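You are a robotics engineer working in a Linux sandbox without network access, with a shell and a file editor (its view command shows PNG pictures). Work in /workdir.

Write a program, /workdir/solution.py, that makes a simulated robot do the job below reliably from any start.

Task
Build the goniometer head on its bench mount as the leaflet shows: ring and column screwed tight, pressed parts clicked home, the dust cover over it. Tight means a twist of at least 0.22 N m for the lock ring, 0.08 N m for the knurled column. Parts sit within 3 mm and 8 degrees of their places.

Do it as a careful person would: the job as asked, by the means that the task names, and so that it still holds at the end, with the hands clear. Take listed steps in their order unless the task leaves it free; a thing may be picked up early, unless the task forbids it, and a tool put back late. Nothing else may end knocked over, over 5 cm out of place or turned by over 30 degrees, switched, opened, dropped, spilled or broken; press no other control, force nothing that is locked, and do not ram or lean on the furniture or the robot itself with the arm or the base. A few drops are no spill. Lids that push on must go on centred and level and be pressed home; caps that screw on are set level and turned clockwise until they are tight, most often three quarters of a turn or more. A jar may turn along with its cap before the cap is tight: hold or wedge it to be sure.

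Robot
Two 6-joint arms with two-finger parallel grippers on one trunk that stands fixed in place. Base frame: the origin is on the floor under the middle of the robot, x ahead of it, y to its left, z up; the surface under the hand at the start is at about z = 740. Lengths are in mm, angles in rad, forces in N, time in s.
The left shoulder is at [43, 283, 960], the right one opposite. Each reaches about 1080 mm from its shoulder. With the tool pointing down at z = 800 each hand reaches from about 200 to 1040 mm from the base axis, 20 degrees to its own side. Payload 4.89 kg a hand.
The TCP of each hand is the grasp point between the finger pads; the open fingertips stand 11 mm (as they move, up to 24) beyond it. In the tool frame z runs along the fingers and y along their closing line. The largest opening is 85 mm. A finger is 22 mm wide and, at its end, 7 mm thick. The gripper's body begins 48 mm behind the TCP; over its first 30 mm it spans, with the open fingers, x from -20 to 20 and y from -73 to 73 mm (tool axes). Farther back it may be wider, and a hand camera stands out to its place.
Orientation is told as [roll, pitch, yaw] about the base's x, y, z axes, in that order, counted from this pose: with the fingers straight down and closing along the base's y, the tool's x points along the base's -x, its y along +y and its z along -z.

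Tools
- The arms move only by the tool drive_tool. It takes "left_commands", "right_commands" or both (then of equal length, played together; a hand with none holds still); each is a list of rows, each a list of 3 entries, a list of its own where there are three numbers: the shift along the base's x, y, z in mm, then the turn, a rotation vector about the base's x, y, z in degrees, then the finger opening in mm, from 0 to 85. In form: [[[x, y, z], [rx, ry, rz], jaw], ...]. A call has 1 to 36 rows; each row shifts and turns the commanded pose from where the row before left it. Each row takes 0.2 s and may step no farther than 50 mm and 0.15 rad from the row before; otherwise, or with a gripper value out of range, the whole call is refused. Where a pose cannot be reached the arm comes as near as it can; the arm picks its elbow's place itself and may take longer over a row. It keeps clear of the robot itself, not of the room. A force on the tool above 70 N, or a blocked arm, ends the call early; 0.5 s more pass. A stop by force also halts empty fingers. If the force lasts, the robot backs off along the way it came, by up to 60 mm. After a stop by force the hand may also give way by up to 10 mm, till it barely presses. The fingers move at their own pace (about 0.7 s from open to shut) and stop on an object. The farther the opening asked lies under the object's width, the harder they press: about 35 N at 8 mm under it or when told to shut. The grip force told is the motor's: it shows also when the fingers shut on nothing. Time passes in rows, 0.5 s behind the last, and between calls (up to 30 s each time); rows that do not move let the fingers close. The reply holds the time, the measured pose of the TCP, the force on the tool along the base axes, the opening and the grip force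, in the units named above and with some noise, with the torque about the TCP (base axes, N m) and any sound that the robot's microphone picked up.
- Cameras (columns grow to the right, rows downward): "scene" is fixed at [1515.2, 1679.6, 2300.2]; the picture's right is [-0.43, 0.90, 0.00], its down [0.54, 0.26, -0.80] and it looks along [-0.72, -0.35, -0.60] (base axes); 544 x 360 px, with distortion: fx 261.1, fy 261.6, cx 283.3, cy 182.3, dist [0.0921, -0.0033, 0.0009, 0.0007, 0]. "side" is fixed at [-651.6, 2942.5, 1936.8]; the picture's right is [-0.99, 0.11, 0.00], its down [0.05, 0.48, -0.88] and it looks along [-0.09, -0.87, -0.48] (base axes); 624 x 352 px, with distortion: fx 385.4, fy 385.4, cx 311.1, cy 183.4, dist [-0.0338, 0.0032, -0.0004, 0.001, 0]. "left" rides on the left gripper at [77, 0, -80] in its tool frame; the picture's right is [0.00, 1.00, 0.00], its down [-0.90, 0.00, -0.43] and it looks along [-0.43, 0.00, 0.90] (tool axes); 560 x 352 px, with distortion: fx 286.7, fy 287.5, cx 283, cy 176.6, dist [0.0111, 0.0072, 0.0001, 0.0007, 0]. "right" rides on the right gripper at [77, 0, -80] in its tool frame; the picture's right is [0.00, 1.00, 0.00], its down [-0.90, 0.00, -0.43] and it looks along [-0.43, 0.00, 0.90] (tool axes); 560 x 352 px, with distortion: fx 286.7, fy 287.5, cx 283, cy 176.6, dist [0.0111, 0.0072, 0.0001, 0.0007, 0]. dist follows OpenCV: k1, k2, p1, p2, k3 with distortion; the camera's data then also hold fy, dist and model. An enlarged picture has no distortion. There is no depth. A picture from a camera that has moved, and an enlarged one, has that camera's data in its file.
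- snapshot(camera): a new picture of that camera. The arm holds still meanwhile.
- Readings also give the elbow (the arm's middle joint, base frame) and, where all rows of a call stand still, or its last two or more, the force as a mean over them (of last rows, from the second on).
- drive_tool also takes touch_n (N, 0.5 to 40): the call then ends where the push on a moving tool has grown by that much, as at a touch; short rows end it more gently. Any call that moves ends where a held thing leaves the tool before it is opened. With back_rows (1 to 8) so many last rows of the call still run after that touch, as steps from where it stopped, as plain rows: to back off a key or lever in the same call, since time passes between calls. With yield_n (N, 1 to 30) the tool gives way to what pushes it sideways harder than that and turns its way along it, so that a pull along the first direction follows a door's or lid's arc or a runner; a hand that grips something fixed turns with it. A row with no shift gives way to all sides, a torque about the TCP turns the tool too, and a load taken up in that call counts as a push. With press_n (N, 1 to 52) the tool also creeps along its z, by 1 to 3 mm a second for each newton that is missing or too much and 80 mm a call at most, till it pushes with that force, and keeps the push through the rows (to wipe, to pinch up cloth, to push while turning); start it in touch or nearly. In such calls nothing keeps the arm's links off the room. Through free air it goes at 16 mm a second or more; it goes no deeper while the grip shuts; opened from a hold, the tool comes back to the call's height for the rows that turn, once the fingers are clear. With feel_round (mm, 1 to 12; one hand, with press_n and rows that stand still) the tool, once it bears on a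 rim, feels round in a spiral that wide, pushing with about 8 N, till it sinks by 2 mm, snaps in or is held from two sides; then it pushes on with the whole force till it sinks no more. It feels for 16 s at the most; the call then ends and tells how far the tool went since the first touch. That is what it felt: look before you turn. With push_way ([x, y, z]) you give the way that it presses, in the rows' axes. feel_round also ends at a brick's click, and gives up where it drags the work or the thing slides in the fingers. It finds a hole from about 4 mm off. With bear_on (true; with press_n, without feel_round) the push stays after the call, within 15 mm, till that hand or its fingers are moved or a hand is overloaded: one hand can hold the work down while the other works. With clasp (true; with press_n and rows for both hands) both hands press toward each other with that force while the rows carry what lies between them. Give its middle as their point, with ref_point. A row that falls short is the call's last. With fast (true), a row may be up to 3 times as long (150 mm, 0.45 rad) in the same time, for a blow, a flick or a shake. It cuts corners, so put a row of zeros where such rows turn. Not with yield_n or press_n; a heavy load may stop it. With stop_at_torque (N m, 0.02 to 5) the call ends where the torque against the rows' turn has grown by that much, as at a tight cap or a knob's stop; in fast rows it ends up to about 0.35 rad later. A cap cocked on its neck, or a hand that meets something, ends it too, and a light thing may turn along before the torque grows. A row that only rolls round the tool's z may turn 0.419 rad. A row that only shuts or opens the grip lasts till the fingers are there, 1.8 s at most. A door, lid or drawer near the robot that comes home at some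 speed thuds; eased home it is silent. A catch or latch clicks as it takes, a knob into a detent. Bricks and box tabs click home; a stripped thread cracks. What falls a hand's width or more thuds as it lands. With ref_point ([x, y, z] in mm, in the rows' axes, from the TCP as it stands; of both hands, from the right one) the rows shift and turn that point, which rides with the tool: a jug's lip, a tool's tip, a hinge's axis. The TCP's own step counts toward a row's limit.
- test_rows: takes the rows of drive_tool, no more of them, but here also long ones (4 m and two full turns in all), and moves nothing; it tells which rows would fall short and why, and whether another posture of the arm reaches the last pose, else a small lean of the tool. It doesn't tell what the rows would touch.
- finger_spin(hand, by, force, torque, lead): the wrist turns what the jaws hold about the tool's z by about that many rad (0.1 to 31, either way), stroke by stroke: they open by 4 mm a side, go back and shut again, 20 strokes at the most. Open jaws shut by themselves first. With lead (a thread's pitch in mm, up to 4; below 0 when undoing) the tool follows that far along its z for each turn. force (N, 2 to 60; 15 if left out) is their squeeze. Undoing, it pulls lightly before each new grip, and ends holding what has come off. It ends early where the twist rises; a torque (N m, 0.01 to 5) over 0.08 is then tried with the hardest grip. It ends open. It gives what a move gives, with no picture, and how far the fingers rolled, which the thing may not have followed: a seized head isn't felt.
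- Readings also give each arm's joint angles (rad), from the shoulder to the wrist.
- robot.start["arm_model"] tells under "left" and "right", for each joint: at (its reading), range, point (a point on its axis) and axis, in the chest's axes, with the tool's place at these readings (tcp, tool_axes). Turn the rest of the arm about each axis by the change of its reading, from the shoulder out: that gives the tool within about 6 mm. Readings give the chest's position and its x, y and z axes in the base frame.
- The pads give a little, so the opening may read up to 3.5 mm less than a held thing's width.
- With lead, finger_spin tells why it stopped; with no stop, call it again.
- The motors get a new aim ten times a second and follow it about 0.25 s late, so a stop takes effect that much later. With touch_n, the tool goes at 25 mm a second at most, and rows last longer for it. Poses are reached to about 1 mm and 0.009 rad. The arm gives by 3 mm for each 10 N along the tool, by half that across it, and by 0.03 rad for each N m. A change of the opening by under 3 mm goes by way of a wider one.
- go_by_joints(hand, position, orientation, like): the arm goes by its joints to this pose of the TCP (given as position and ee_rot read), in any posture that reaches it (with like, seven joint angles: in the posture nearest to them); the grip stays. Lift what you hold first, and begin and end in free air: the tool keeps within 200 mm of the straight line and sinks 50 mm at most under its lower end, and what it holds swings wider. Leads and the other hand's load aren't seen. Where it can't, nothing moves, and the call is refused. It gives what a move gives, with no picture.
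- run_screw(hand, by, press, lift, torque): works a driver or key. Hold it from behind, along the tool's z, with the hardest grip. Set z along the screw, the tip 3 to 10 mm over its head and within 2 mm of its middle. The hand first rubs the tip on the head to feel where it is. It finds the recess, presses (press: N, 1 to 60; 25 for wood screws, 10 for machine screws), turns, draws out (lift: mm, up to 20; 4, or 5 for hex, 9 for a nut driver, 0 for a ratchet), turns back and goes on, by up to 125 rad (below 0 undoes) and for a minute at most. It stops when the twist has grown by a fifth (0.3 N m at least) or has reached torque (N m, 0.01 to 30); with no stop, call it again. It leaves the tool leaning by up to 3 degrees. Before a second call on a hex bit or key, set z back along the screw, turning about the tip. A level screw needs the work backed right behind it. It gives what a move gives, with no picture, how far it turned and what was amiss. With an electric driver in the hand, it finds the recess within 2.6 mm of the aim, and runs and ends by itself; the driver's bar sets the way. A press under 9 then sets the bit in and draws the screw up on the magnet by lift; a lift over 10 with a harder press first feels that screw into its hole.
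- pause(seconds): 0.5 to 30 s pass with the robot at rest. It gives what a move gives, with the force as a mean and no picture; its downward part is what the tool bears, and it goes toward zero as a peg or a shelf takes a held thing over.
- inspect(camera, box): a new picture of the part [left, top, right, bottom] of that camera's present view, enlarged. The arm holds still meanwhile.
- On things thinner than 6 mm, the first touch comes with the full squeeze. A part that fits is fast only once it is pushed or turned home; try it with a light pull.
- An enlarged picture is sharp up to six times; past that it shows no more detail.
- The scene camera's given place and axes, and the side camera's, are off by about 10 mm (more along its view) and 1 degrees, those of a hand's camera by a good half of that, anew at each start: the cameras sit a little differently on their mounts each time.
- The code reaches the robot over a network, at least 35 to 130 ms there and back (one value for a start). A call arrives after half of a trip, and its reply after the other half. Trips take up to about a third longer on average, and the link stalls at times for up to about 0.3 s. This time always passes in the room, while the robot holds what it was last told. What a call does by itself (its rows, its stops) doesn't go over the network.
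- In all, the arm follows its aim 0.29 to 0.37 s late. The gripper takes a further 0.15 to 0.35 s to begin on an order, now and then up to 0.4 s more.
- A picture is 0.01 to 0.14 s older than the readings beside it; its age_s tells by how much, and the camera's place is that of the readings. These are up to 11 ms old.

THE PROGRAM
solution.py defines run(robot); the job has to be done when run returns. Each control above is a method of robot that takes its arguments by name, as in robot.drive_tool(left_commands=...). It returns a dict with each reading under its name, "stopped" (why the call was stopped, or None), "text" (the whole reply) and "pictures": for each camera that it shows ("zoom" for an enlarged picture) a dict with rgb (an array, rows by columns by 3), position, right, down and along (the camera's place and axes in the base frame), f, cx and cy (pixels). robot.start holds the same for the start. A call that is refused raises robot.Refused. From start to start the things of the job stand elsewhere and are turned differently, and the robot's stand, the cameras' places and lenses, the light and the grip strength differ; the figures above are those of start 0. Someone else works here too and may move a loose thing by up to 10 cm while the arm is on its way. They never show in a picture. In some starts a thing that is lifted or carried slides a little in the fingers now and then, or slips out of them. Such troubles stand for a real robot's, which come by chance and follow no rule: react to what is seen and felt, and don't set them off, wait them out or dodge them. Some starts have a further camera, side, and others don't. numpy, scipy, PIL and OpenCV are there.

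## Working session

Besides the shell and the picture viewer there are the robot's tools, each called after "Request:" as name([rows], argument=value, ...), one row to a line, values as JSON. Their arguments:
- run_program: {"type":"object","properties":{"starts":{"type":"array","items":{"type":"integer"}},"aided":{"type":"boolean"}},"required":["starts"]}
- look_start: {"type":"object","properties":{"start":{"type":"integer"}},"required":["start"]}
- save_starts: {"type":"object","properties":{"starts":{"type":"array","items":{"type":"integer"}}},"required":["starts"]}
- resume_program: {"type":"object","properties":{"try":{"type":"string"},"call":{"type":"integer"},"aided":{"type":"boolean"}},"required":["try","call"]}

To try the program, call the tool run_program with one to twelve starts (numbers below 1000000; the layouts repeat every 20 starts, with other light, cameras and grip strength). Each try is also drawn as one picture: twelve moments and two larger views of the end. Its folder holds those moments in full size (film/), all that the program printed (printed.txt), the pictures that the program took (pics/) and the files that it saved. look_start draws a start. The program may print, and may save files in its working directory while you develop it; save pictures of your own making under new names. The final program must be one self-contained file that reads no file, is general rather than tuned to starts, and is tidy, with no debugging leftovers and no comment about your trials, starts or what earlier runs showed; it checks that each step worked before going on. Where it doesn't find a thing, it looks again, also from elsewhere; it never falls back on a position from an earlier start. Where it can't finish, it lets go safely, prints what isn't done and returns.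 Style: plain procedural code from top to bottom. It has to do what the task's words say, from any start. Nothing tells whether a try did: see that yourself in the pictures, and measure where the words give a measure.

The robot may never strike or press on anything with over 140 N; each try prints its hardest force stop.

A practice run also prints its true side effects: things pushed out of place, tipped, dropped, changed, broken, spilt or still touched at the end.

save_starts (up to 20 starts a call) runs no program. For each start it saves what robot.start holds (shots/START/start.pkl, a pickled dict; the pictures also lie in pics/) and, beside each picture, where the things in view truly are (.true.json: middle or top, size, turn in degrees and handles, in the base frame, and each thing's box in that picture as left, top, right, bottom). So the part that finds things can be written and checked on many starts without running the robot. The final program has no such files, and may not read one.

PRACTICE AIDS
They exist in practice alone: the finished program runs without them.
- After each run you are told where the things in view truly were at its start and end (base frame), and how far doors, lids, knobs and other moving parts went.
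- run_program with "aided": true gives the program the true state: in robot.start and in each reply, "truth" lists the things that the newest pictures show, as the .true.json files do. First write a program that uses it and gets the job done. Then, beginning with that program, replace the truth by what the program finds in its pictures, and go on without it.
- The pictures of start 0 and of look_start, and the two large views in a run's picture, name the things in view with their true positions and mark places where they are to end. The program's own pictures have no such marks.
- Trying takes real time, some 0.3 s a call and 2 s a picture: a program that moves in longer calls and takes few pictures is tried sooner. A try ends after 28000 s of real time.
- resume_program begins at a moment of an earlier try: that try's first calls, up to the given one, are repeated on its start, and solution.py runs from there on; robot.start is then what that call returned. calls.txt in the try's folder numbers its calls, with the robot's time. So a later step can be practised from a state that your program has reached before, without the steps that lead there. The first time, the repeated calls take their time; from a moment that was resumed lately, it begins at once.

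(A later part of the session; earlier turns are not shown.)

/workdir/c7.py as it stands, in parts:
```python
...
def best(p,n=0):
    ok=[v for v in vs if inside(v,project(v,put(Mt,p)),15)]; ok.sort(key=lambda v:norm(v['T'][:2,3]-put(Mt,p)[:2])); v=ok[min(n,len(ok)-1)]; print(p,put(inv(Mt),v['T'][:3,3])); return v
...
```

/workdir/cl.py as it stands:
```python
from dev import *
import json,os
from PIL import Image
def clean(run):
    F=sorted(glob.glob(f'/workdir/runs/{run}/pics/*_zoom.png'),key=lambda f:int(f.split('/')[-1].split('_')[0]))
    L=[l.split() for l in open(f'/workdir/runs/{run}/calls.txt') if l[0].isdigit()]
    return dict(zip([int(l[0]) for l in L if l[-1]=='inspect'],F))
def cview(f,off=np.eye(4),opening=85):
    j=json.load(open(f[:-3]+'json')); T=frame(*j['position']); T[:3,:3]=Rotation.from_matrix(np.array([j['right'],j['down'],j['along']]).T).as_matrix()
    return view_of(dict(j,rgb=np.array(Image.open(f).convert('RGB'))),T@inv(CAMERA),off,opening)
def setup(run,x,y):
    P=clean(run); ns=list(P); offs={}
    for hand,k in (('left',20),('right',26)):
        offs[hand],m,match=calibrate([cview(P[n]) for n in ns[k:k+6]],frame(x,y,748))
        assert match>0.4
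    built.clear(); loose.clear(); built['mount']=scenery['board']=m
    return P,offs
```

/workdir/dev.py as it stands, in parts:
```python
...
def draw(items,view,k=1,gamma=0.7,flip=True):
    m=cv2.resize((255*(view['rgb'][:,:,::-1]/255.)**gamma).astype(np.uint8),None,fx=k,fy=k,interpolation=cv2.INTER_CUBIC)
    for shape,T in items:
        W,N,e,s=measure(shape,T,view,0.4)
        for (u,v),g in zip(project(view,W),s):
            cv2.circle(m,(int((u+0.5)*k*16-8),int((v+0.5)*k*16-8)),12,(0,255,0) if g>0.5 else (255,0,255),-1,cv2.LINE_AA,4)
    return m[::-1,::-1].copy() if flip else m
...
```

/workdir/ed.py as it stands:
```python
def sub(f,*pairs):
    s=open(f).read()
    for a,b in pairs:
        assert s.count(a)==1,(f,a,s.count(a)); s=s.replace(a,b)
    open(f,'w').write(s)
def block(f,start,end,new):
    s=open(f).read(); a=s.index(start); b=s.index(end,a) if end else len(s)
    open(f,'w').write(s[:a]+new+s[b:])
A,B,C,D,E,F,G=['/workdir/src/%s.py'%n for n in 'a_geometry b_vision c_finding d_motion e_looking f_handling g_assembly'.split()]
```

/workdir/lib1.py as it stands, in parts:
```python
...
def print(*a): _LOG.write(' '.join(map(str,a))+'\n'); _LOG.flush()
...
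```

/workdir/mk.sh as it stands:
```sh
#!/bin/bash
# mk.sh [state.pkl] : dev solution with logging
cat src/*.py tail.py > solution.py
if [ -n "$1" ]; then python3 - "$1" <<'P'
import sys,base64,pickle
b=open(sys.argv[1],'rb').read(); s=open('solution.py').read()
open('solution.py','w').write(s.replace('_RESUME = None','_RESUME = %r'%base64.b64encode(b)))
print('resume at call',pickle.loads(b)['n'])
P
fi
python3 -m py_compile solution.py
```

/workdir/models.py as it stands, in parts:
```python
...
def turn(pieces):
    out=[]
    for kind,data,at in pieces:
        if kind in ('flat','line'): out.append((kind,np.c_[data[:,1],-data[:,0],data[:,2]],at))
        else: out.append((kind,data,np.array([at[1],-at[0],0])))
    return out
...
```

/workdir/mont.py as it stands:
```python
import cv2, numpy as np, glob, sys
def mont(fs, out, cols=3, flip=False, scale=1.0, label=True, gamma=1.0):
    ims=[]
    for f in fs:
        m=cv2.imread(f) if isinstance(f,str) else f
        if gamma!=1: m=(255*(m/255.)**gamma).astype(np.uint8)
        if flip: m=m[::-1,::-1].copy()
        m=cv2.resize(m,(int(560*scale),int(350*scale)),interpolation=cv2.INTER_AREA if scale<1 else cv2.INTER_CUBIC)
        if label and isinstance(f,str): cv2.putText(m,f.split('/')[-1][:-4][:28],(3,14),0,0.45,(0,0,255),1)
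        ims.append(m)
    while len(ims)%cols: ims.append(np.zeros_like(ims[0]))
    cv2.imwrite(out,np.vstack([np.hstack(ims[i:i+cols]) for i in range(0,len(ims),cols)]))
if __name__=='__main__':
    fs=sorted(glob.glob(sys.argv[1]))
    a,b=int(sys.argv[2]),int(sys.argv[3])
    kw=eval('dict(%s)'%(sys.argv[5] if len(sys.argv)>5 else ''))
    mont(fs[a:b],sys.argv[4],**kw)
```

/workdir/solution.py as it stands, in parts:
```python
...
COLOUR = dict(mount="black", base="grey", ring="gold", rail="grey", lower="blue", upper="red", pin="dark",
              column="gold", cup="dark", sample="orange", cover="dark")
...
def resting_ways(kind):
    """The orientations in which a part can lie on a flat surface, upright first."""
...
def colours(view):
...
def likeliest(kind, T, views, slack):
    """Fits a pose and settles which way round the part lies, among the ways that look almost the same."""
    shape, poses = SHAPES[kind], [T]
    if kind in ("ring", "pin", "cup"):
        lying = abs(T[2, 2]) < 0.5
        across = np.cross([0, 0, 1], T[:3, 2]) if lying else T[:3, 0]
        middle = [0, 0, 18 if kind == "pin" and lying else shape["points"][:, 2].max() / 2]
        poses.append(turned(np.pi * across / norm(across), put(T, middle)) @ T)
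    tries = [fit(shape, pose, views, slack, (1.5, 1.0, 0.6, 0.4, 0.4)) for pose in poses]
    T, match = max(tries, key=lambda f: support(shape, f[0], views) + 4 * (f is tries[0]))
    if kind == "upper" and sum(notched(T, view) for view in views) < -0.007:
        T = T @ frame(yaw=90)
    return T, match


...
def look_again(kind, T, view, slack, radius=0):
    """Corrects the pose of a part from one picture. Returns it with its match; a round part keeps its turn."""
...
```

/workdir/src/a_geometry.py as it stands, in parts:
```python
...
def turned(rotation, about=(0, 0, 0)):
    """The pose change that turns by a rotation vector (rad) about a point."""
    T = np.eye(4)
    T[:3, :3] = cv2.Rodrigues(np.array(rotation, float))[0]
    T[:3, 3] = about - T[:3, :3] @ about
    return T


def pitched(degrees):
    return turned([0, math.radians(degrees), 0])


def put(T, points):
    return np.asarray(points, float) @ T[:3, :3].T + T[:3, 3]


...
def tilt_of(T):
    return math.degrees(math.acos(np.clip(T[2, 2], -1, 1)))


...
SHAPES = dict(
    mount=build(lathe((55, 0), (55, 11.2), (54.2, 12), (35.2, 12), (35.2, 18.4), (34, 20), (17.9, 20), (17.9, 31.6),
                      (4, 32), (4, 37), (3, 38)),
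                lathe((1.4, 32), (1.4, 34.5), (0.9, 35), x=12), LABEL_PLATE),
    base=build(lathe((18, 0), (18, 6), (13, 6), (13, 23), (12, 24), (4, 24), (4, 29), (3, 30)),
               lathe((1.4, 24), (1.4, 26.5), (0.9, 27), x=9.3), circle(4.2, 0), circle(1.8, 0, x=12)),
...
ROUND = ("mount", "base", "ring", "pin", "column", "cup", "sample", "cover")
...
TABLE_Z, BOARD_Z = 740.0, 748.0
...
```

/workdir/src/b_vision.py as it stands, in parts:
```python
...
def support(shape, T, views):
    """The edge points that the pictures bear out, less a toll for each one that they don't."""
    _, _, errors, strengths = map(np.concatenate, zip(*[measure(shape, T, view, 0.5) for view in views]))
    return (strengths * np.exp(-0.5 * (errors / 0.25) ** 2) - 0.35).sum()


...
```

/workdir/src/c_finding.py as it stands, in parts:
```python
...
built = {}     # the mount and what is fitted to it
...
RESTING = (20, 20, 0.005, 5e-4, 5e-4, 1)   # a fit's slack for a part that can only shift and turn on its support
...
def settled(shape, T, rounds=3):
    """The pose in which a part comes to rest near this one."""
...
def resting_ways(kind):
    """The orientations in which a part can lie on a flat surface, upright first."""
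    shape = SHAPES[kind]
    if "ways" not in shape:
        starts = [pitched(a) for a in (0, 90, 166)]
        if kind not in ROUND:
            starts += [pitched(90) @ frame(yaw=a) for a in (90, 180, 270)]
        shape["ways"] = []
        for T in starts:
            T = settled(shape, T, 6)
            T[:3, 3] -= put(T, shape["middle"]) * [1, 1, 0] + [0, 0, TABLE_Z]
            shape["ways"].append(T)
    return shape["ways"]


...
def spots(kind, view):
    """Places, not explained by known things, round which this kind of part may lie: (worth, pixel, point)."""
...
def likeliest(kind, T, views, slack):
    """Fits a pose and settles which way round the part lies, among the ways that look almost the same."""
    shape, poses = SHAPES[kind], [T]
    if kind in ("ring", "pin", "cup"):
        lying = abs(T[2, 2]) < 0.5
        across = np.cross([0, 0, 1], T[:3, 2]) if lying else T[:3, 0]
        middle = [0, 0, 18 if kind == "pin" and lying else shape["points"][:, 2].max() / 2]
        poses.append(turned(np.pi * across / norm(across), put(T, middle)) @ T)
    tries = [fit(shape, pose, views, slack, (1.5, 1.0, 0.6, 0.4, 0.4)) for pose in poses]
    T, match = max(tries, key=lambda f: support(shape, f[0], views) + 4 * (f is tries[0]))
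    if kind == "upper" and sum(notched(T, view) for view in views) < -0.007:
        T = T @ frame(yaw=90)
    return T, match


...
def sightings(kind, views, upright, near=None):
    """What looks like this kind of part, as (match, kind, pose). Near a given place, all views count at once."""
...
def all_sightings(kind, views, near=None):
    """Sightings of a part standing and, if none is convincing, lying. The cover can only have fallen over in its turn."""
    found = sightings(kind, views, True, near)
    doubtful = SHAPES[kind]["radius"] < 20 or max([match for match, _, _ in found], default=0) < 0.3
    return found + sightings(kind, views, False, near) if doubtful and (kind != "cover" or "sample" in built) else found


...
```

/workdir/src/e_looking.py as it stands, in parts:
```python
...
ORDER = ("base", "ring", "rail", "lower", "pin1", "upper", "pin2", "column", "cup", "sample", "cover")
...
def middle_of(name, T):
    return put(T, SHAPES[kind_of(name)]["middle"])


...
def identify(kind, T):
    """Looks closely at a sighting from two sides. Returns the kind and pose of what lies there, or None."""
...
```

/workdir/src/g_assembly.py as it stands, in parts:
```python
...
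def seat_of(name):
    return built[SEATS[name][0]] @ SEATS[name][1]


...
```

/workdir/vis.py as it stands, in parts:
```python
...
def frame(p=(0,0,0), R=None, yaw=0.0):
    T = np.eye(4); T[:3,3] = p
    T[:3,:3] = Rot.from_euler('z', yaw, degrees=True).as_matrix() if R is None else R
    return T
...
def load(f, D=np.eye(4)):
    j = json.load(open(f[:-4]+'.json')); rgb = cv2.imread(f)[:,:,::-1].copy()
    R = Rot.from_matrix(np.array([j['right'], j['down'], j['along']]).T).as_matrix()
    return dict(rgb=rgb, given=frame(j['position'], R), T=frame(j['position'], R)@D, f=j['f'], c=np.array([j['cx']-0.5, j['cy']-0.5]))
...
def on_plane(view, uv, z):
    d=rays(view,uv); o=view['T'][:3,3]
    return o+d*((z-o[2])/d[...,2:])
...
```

```bash
cd /workdir; export OMP_NUM_THREADS=1 OPENBLAS_NUM_THREADS=1; python3 - <<'E'
exec(open('/workdir/ed.py').read())
sub(C,("""        starts = [pitched(a) for a in (0, 90, 166)]
        if kind not in ROUND:
            starts += [pitched(90) @ frame(yaw=a) for a in (90, 180, 270)]
        shape["ways"] = []
        for T in starts:
            T = settled(shape, T, 6)
            T[:3, 3] -= put(T, shape["middle"]) * [1, 1, 0] + [0, 0, TABLE_Z]
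            shape["ways"].append(T)
""","""        starts = ((145, 0), (72, 0)) if kind in ROUND else ((90, 90), (90, 180), (90, 270), (166, 90))
        shape["ways"] = []
        for tilt, yaw in ((0, 0), (90, 0), (166, 0), *starts):
            T = settled(shape, pitched(tilt) @ frame(yaw=yaw), 6)
            T[:3, 3] -= put(T, shape["middle"]) * [1, 1, 0] + [0, 0, TABLE_Z]
            if all(T[2, :3] @ other[2, :3] < 0.995 for other in shape["ways"]):
                shape["ways"].append(T)
"""),("""        poses.append(turned(np.pi * across / norm(across), put(T, middle)) @ T)
""","""        poses.append(turned(np.pi * across / norm(across), put(T, middle)) @ T)
    if kind == "upper":
        poses += [T @ frame(z=12, yaw=yaw) @ pitched(180) for yaw in (0, 90)] + [T @ frame(yaw=90)] * (tilt_of(T) > 120)
"""),("""    if kind == "upper" and sum(notched""","""    if kind == "upper" and tilt_of(T) < 120 and sum(notched"""),
('''    """Sightings of a part standing and, if none is convincing, lying. The cover can only have fallen over in its turn."""
    found = sightings(kind, views, True, near)
    doubtful = SHAPES[kind]["radius"] < 20 or max([match for match, _, _ in found], default=0) < 0.3
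    return found + sightings(kind, views, False, near) if doubtful and (kind != "cover" or "sample" in built) else found
''','''    """Sightings of a part standing and, where there is room for doubt, lying."""
    found = sightings(kind, views, True, near)
    doubtful = max([match for match, _, _ in found], default=0) < 0.3
    if kind == "cover":
        doubtful &= "sample" in built   # it can only have fallen over in its turn
    else:
        doubtful |= near is not None or SHAPES[kind]["radius"] < 20
    return found + sightings(kind, views, False, near) if doubtful else found
'''))
E
cat > w26.py <<'E'
from cl import *
M={416:(620,-30),417:(670,20),418:(670,20),419:(620,-30),420:(670,-30),421:(570,20),422:(570,-30),423:(570,20)}
for k in map(int,sys.argv[1:]):
    P,offs=setup(f'033_start{k}',*M[k]); ns=list(P)[32:]; J={n:json.load(open(P[n][:-3]+'json')) for n in ns}
    hi=[n for n in ns if 1060<J[n]['position'][2]<1135 and J[n]['f']>700 and n-1 not in P and n+1 not in P]
    todo=['base','ring','rail','lower','upper']
    for a,b in zip(hi,hi[1:]):
        if b-a!=2: continue
        vs=[cview(P[n]) for n in (b,a)]; pt=on_plane(vs[0],np.array(vs[0]['rgb'].shape[1::-1])/2,760); hand='left' if pt[1]>0 else 'right'
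        if abs(pt[1])<12: hand='left' if J[b]['position'][1]>pt[1] else 'right'
        vs=[cview(P[n],offs[hand]) for n in (b,a)]; pt=on_plane(vs[0],np.array(vs[0]['rgb'].shape[1::-1])/2,760)
        U=[f for kind in todo for f in sightings(kind,vs,True,pt) if norm(middle_of(kind,f[2])-pt)<15]
        if not U: continue
        m,kind,T=max(U,key=lambda f:f[0])
        if m<0.2: continue
        l=max(sightings(kind,vs,False,pt),key=lambda f:f[0],default=(0,0,T))
        T2=likeliest(kind,T,vs,RESTING)[0]
        print(k,a,kind,'up %.2f t%d  lying %.2f t%d  likeliest t%d'%(m,tilt_of(T),l[0],tilt_of(l[2]),tilt_of(T2)),'<<<' if l[0]>0.9*m or abs(tilt_of(T2)-tilt_of(T))>20 else '',flush=True)
E
timeout 570 python3 w26.py 416 418 419 420 421 422 423
```

```text
416 53 base up 0.41 t0  lying 0.09 t157  likeliest t0 
416 91 base up 0.38 t0  lying 0.08 t157  likeliest t0 
416 118 ring up 0.48 t0  lying 0.21 t179  likeliest t0 
416 191 rail up 0.64 t0  lying 0.17 t175  likeliest t0 
416 215 lower up 0.54 t0  lying 0.19 t175  likeliest t0 
416 289 upper up 0.43 t0  lying 0.21 t147  likeliest t0 
418 52 base up 0.38 t0  lying 0.09 t146  likeliest t0 
418 79 ring up 0.33 t13  lying 0.28 t13  likeliest t13 
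418 153 rail up 0.54 t0  lying 0.13 t90  likeliest t0 
418 177 lower up 0.49 t0  lying 0.17 t175  likeliest t0 
418 249 upper up 0.62 t0  lying 0.18 t147  likeliest t0 
419 53 base up 0.40 t0  lying 0.09 t157  likeliest t0 
419 79 ring up 0.43 t0  lying 0.37 t0  likeliest t0 
419 144 rail up 0.46 t0  lying 0.15 t89  likeliest t0 
419 170 lower up 0.56 t0  lying 0.19 t179  likeliest t0 
419 243 upper up 0.58 t0  lying 0.17 t147  likeliest t0 
420 77 base up 0.39 t0  lying 0.10 t146  likeliest t0 
420 102 ring up 0.50 t0  lying 0.24 t179  likeliest t0 
420 174 rail up 0.56 t0  lying 0.15 t89  likeliest t0 
420 202 lower up 0.54 t0  lying 0.21 t175  likeliest t0 
420 273 upper up 0.58 t0  lying 0.20 t148  likeliest t0 
421 53 base up 0.39 t0  lying 0.09 t146  likeliest t0 
421 91 base up 0.38 t0  lying 0.10 t146  likeliest t0 
421 133 base up 0.36 t0  lying 0.10 t146  likeliest t0 
421 158 ring up 0.45 t0  lying 0.20 t179  likeliest t0 
421 226 rail up 0.53 t0  lying 0.16 t175  likeliest t0 
421 252 lower up 0.55 t0  lying 0.18 t175  likeliest t0 
421 319 upper up 0.46 t0  lying 0.18 t147  likeliest t0 
422 52 base up 0.41 t0  lying 0.09 t157  likeliest t0 
422 80 ring up 0.45 t0  lying 0.39 t0  likeliest t0 
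422 158 rail up 0.51 t0  lying 0.10 t90  likeliest t0 
422 187 lower up 0.50 t0  lying 0.19 t175  likeliest t0 
422 266 upper up 0.51 t0  lying 0.19 t147  likeliest t0 
423 52 base up 0.38 t0  lying 0.08 t106  likeliest t0 
423 79 ring up 0.46 t0  lying 0.22 t179  likeliest t0 
423 144 rail up 0.58 t0  lying 0.14 t175  likeliest t0 
423 171 lower up 0.51 t14  lying 0.43 t14  likeliest t14 
423 238 upper up 0.54 t16  lying 0.46 t16  likeliest t16 
```

```bash
cd /workdir; export OMP_NUM_THREADS=1 OPENBLAS_NUM_THREADS=1; cat > w24.py <<'E'
from cl import *
import dev
P,offs=setup('033_start417',670,20); m0=built['mount']
ims=[]
for a,b,dx in ((335,337,0),(401,403,2),(490,492,3),(555,557,5),(619,621,6),(635,637,6),(669,671,6),(689,691,6)):
    built['mount']=frame(dx,dx/6)@m0
    for n in ORDER[:5]: built[n]=seat_of(n)
    vs=[cview(P[n],offs['right']) for n in (b,a)]
    pt=on_plane(vs[0],spots('upper',vs[0])[0][1],762)
    dev.two_views=lambda *a: vs
    t=time.time(); r=identify('upper',frame(*pt[:2],752))
    if r is None: print(a,None); continue
    T=r[1]; print(a,round(tilt_of(T)),round(support(SHAPES['upper'],T,vs)),middle_of('upper',T).round(1),round(time.time()-t))
    ims+=[cv2.resize(draw([(SHAPES['upper'],T)],v)[:,105:455],(350,350)) for v in vs]
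ims+=[ims[0]*0]*(-len(ims)%4)
cv2.imwrite('v.png',np.vstack([np.hstack(ims[i:i+4]) for i in range(0,len(ims),4)]))
E
timeout 550 python3 w24.py
```

```text
335 155 278 [638.4 -35.6 760.7] 3
401 155 309 [639.5 -34.  760.7] 4
490 155 298 [640.7 -34.6 760.7] 4
555 149 287 [639.2 -34.3 760. ] 3
619 148 283 [639.3 -34.5 760.2] 3
635 157 365 [640.  -38.8 760.8] 3
669 156 352 [640.  -39.1 760.8] 3
689 157 336 [640.  -39.  760.8] 3
```

View /workdir/v.png

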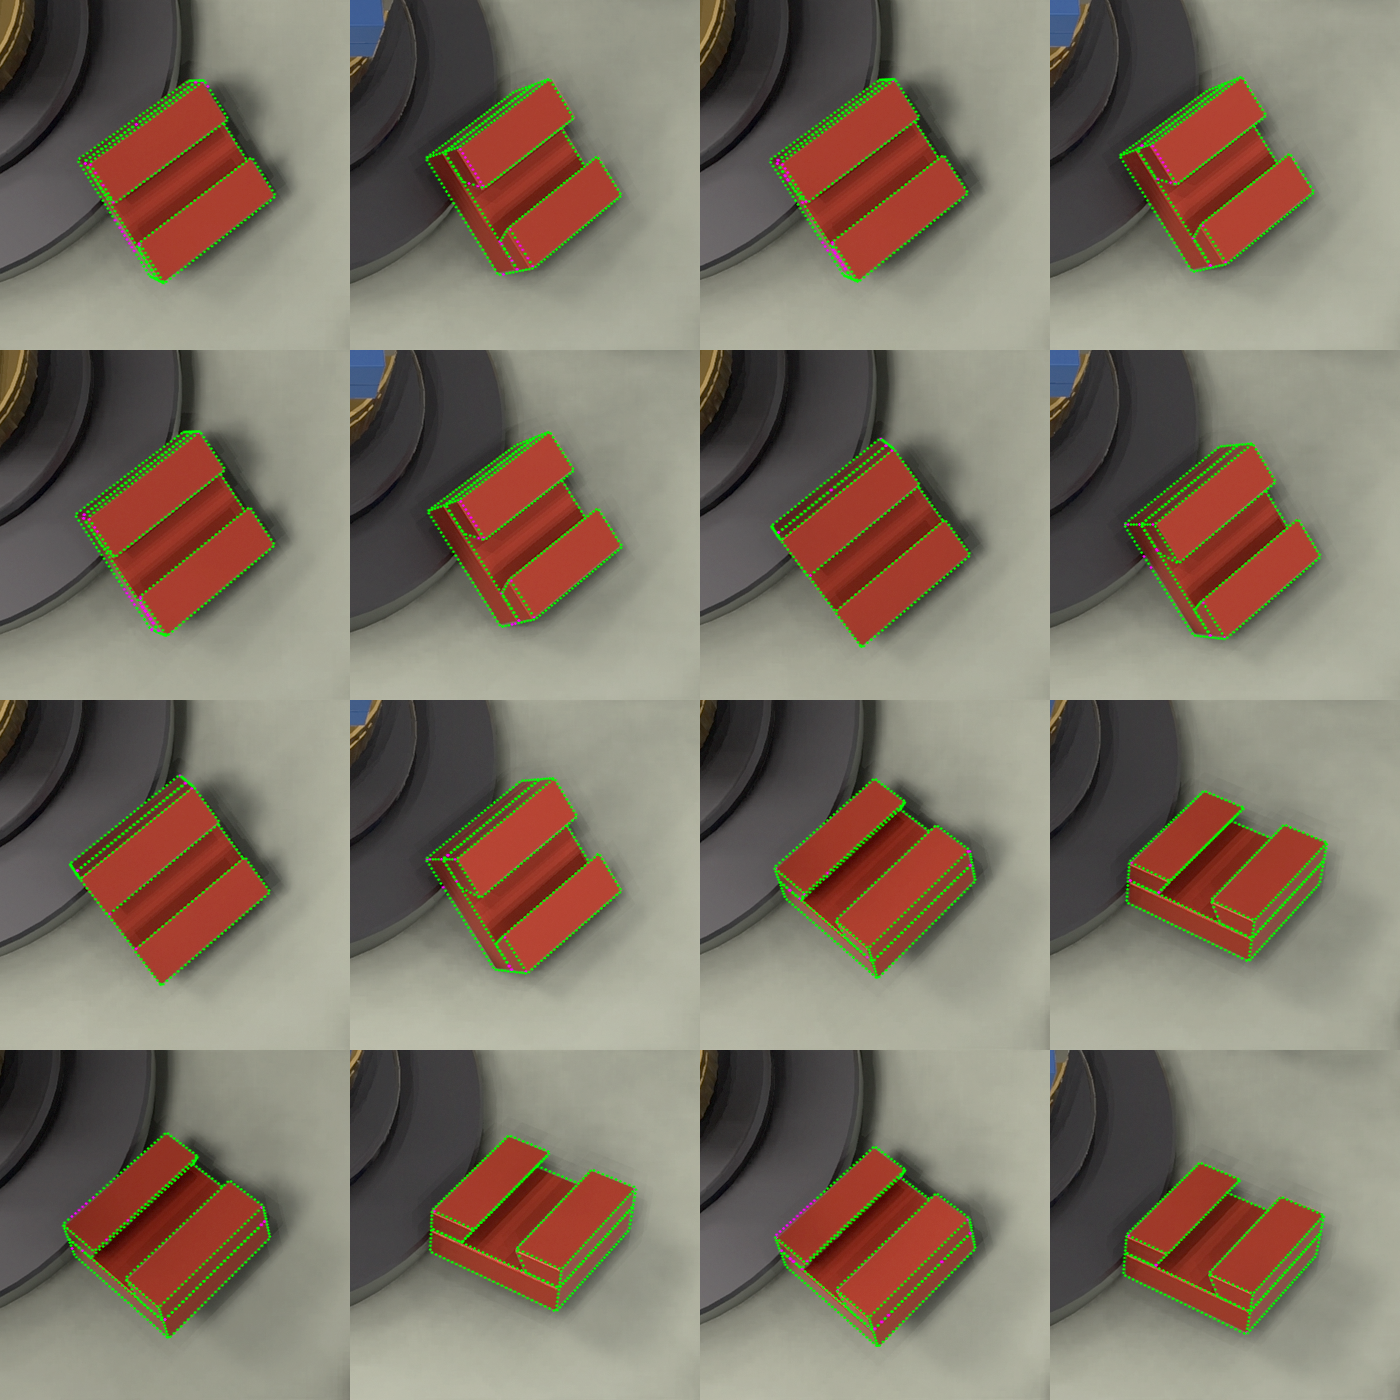

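```bash
cd /workdir; export OMP_NUM_THREADS=1 OPENBLAS_NUM_THREADS=1; cat > w27.py <<'E'
from cl import *
import dev
print({k:[round(tilt_of(w)) for w in resting_ways(k)] for k in ('base','ring','rail','lower','upper','pin','column','cup','sample','cover')})
M={416:(620,-30),417:(670,20),418:(670,20),419:(620,-30),420:(670,-30),421:(570,20),422:(570,-30),423:(570,20)}
for k in map(int,sys.argv[1:]):
    P,offs=setup(f'033_start{k}',*M[k]); ns=list(P)[32:]; J={n:json.load(open(P[n][:-3]+'json')) for n in ns}
    hi=[n for n in ns if 1060<J[n]['position'][2]<1135 and J[n]['f']>700 and n-1 not in P and n+1 not in P]; out=[]
    for a,b in zip(hi,hi[1:]):
        if b-a!=2 or a<230: continue
        vs=[cview(P[n]) for n in (b,a)]; c=np.array(vs[0]['rgb'].shape[1::-1])//2; pt=on_plane(vs[0],c,760); hand='left' if pt[1]>0 else 'right'
        if abs(pt[1])<12: hand='left' if J[b]['position'][1]>pt[1] else 'right'
        vs=[cview(P[n],offs[hand]) for n in (b,a)]; pt=on_plane(vs[0],c,760); dev.two_views=lambda *a: vs
        sh={kind:colours(vs[0])[COLOUR[kind]][c[1]-45:c[1]+45,c[0]-45:c[0]+45].mean() for kind in ('upper','column','sample')}
        kind=max(sh,key=sh.get)
        if sh[kind]<0.15: continue
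        for n in ('ring',): built[n]=frame(0,0,0)
        r=identify(kind,frame(*pt[:2],748)); built.pop('ring')
        if not r: out.append((a,kind,None)); continue
        T=r[1]; o=[a,kind,round(tilt_of(T))]
        if kind=='upper':
            n1,n2=ns[ns.index(b)+1:][:2]; best=[]
            for h in offs:
                T1,m=look_again(kind,T,cview(P[n1],offs[h],42),(20,20,5e-3,5e-4,5e-4,1),7); T2,m2=look_again(kind,T1,cview(P[n2],offs[h],30),(2,2,5e-3,5e-4,5e-4,0.005))
                best.append((round(m+m2,2),round(tilt_of(T1)),round(tilt_of(T2))))
            o.append(best)
        out.append(o)
    print(k,out,flush=True)
E
timeout 570 python3 w27.py 416 418 419 420 421 422 423; ./mk.sh; timeout 300 python3 smoke.py 19 | tail -1; cat src/*.py > solution.py
```

```text
{'base': [0, 107, 158], 'ring': [0, 90, 180], 'rail': [0, 90, 175, 90, 90, 90], 'lower': [0, 90, 175, 90, 90, 90], 'upper': [0, 90, 148, 90, 90, 90, 148], 'pin': [0, 90, 180], 'column': [0, 90, 143, 72], 'cup': [0, 90, 180, 90], 'sample': [0, 90], 'cover': [0, 90, 90]}
416 [[289, 'upper', 0, [(1.43, 0, 0), (0.99, 0, 0)]], [378, 'column', 0], [472, 'sample', 0]]
418 [[249, 'upper', 0, [(1.57, 0, 0), (1.39, 0, 0)]], [322, 'column', 0], [419, 'sample', 0]]
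419 [[243, 'upper', 0, [(1.45, 0, 0), (1.63, 0, 0)]], [316, 'column', 0], [409, 'sample', 0]]
420 [[273, 'upper', 0, [(1.49, 0, 0), (0.89, 180, 180)]], [345, 'column', 0], [393, 'column', 143], [411, 'column', 90], [527, 'sample', 0]]
421 [[319, 'upper', 0, [(1.4, 0, 0), (0.47, 0, 0)]], [393, 'column', 0], [487, 'sample', 0]]
422 [[266, 'upper', 0, [(1.64, 0, 0), (1.39, 0, 0)]], [337, 'column', 0], [444, 'sample', 0]]
423 [[238, 'upper', 16, [(0.85, 16, 16), (1.59, 16, 16)]], [310, 'column', 0], [472, 'sample', 0]]
The head is built and covered.
```

```bash
cd /workdir; export OMP_NUM_THREADS=1 OPENBLAS_NUM_THREADS=1; python3 - <<'E'
exec(open('/workdir/ed.py').read())
sub(C,("""            if all(T[2, :3] @ other[2, :3] < 0.995 for other in shape["ways"]):""","""            if kind not in ROUND or all(abs(tilt_of(T) - tilt_of(other)) > 6 for other in shape["ways"]):"""),
("""support(shape, f[0], views) + 4 * (f is tries[0]))""","""support(shape, f[0], views) + (20 if kind == "upper" else 4) * (f is tries[0]))"""))
E
cat src/*.py > solution.py; timeout 200 python3 w24.py | cut -c1-20 | tr '\n' '|'; echo; cat mkf.py; sed -n 80,140p tail.py | cut -c1-230
```

```text
335 155 278 [638.4 -|401 155 309 [639.5 -|490 155 298 [640.7 -|555 149 287 [639.2 -|619 148 283 [639.3 -|635 157 365 [640.  -|669 156 352 [640.  -|689 157 336 [640.  -|
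# appends fault injection to the dev build: mkf.py "4:base,upper" "5:ring,jam_lower" ...
import sys,lay
T={}
for a in sys.argv[1:]:
    k,f=a.split(':'); T[int(k)]=([t['centre'][:2] for t in lay.truth(int(k)) if 'board' not in t['name'] and 'mount' not in t['name']],f.split(','))
open('solution.py','a').write('''
_TABLE = %r
_FAULTS = None
_ask2 = ask
def ask(control, **a):
    global _FAULTS
    if _FAULTS is None:
        seen = [t['centre'][:2] for t in now['robot'].start.get('truth') or []]
        k = max(_TABLE, key=lambda k: sum(any(norm(np.subtract(c, s)) < 3 for s in seen) for c in _TABLE[k][0]))
        _FAULTS = list(_TABLE[k][1]); _D['rng'] = np.random.default_rng(int(abs(now['left_position'][0] * 10))); _log('FAULTS', k, _FAULTS)
    callers = [f.name for f in _tb.extract_stack()]
    if held and control == 'drive_tool' and held['name'] in _FAULTS and 'hover' in callers and 'travel' in callers:
        key = held['hand'] + '_commands'; rows = a[key]; _FAULTS.remove(held['name'])
        k = max(1, int(len(rows) * _D['rng'].uniform(0.6, 0.97))); still = [[0, 0, 0], [0, 0, 0]]
        _ask2(control, **{key: rows[:k]})
        _log('DROP', held['name'], _p(pose_of(held['hand']) @ held['pose']))
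        now['robot'].drive_tool(**{key: [still + [held['width'] + 10]]})
        return _ask2(control, **{key: [still + [0]]})
    if held and control == 'drive_tool' and held['name'] + '!' in _FAULTS and 'bring' in callers:
        key = held['hand'] + '_commands'; _FAULTS.remove(held['name'] + '!'); still = [[0, 0, 0], [0, 0, 0]]
        b = _D['rng'].uniform(0, 6.28); d = np.r_[built['mount'][:2, 3] - (pose_of(held['hand']) @ held['pose'])[:2, 3] + _D['rng'].uniform(7, 13) * np.array([np.cos(b), np.sin(b)]), 0]
        _ask2(control, **{key: [[(d / 4).tolist(), [0, 0, 0], 0]] * 4})
        _log('DROP', held['name'], _p(pose_of(held['hand']) @ held['pose']))
        now['robot'].drive_tool(**{key: [still + [held['width'] + 10]]})
        return _ask2(control, **{key: [still + [0]]})
    return _ask2(control, **a)
_shift = shift
def shift(hand, by, *a, **k):
    if held and 'jam_' + held['name'] in _FAULTS and _tb.extract_stack(limit=2)[0].name == 'slide_on' and abs(by[2]) < 0.1:
        if put(inv(seat_of(held['name'])), (pose_of(hand) @ held['pose'])[:3, 3]) @ RUNS[held['name']] > -21: return True
    return _shift(hand, by, *a, **k)
''' % T)
_wrap('plan', lambda n, *a: n, _plan)
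_wrap('pick', _picked, lambda r, *a: '%s %s' % (r, _heldinfo()))
_wrap('has_slid', after=lambda r, h: '%s %s' % (r, _heldinfo()))
_wrap('measure_head', after=lambda r, h, top: ' | '.join('%s %s %s' % (n, _p(built[n]), _err(n, built[n])) for n in dict.fromkeys(['mount', list(built)[-1]])))
_wrap('where_on_head', after=lambda r, n, h: None if r is None else _v(r) + ' truth: ' + _err(n, seat_of(n)))
_wrap('search_head', after=lambda r, n: r and '%s %s' % (_p(loose[n]), _err(n, loose[n])))
_wrap('fit_on', _fit_on)
for _n in ('insert', 'slide_on', 'screw_tight', 'set_aside', 'put_down', 'nudge_home', 'back_off', 'wiggle'):
    if _n in globals(): _wrap(_n)
for _n in ('fit', 'likeliest'):
    def _mk(f, nm):
        def w(*a, **k):
            r = f(*a, **k)
            caller = _tb.extract_stack(limit=3)
            if any(c.name in ('pick', 'measure_head', 'where_on_head', 'has_slid', 'look_again', 'search_head') for c in caller[-2:-1]) or caller[-2].name.startswith('<') and caller[0].name in ('pick', 'where_on_head', 'has_slid',
                _D.setdefault('m', []).append(round(r[1], 2))
            return r
        return w
    globals()[_n] = _mk(globals()[_n], _n)
_log0 = _log
def _log(*a):
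    m = _D.pop('m', None)
    if m: _log0('~', m)
    _log0(*a)
_run = run
_RESUME = None
def run(robot):
    try:
        if _RESUME:
            S = _pk.loads(_b64.b64decode(_RESUME))
            for k in ('scenery', 'built', 'loose', 'aim', 'jaw', 'seating'): globals()[k].update(S[k])
            leads[:] = S['leads']; false_leads[:] = S['false_leads']; _D['n'] = 0
            lenses = {h: dict(l, rgb=np.zeros(l['rgb'], np.uint8)) for h, l in S['lenses'].items()}
            st = dict(S['now']); st.update(robot.start); st['pictures'] = lenses
            robot.start.update(st)
            keep = _cp.deepcopy({k: S[k] for k in ('aim', 'jaw', 'seating')})
            def gb():
                for k in keep: globals()[k].update(keep[k])
                return True
            fo = fit_on
            globals().update(get_bearings=gb, fit_on=lambda name: name in built or fo(name))
        _run(robot)
    except Exception:
        _log(_tb.format_exc()); print(_tb.format_exc()[-(40 if 'dev limit' in _tb.format_exc() else 500):])
    finally:
        _log('END t%.0f calls %d' % (now['clock'], _D['n']))
        _pk.dump(_D['pics'], open('pics.pkl', 'wb'))
```

```bash
cd /workdir; export OMP_NUM_THREADS=1 OPENBLAS_NUM_THREADS=1; rm -rf src_bak8; cp -r src src_bak8; ./mk.sh; python3 mkf.py '4:upper,lower,sample' '5:rail,upper,cover' '6:base,column,pin2' '8:upper,upper,cup' '9:lower,rail,cover' '11:upper,column,sample' '12:ring,lower,pin1' '13:base,upper,cover'; python3 -m py_compile solution.py
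```

```text
(no output)
```

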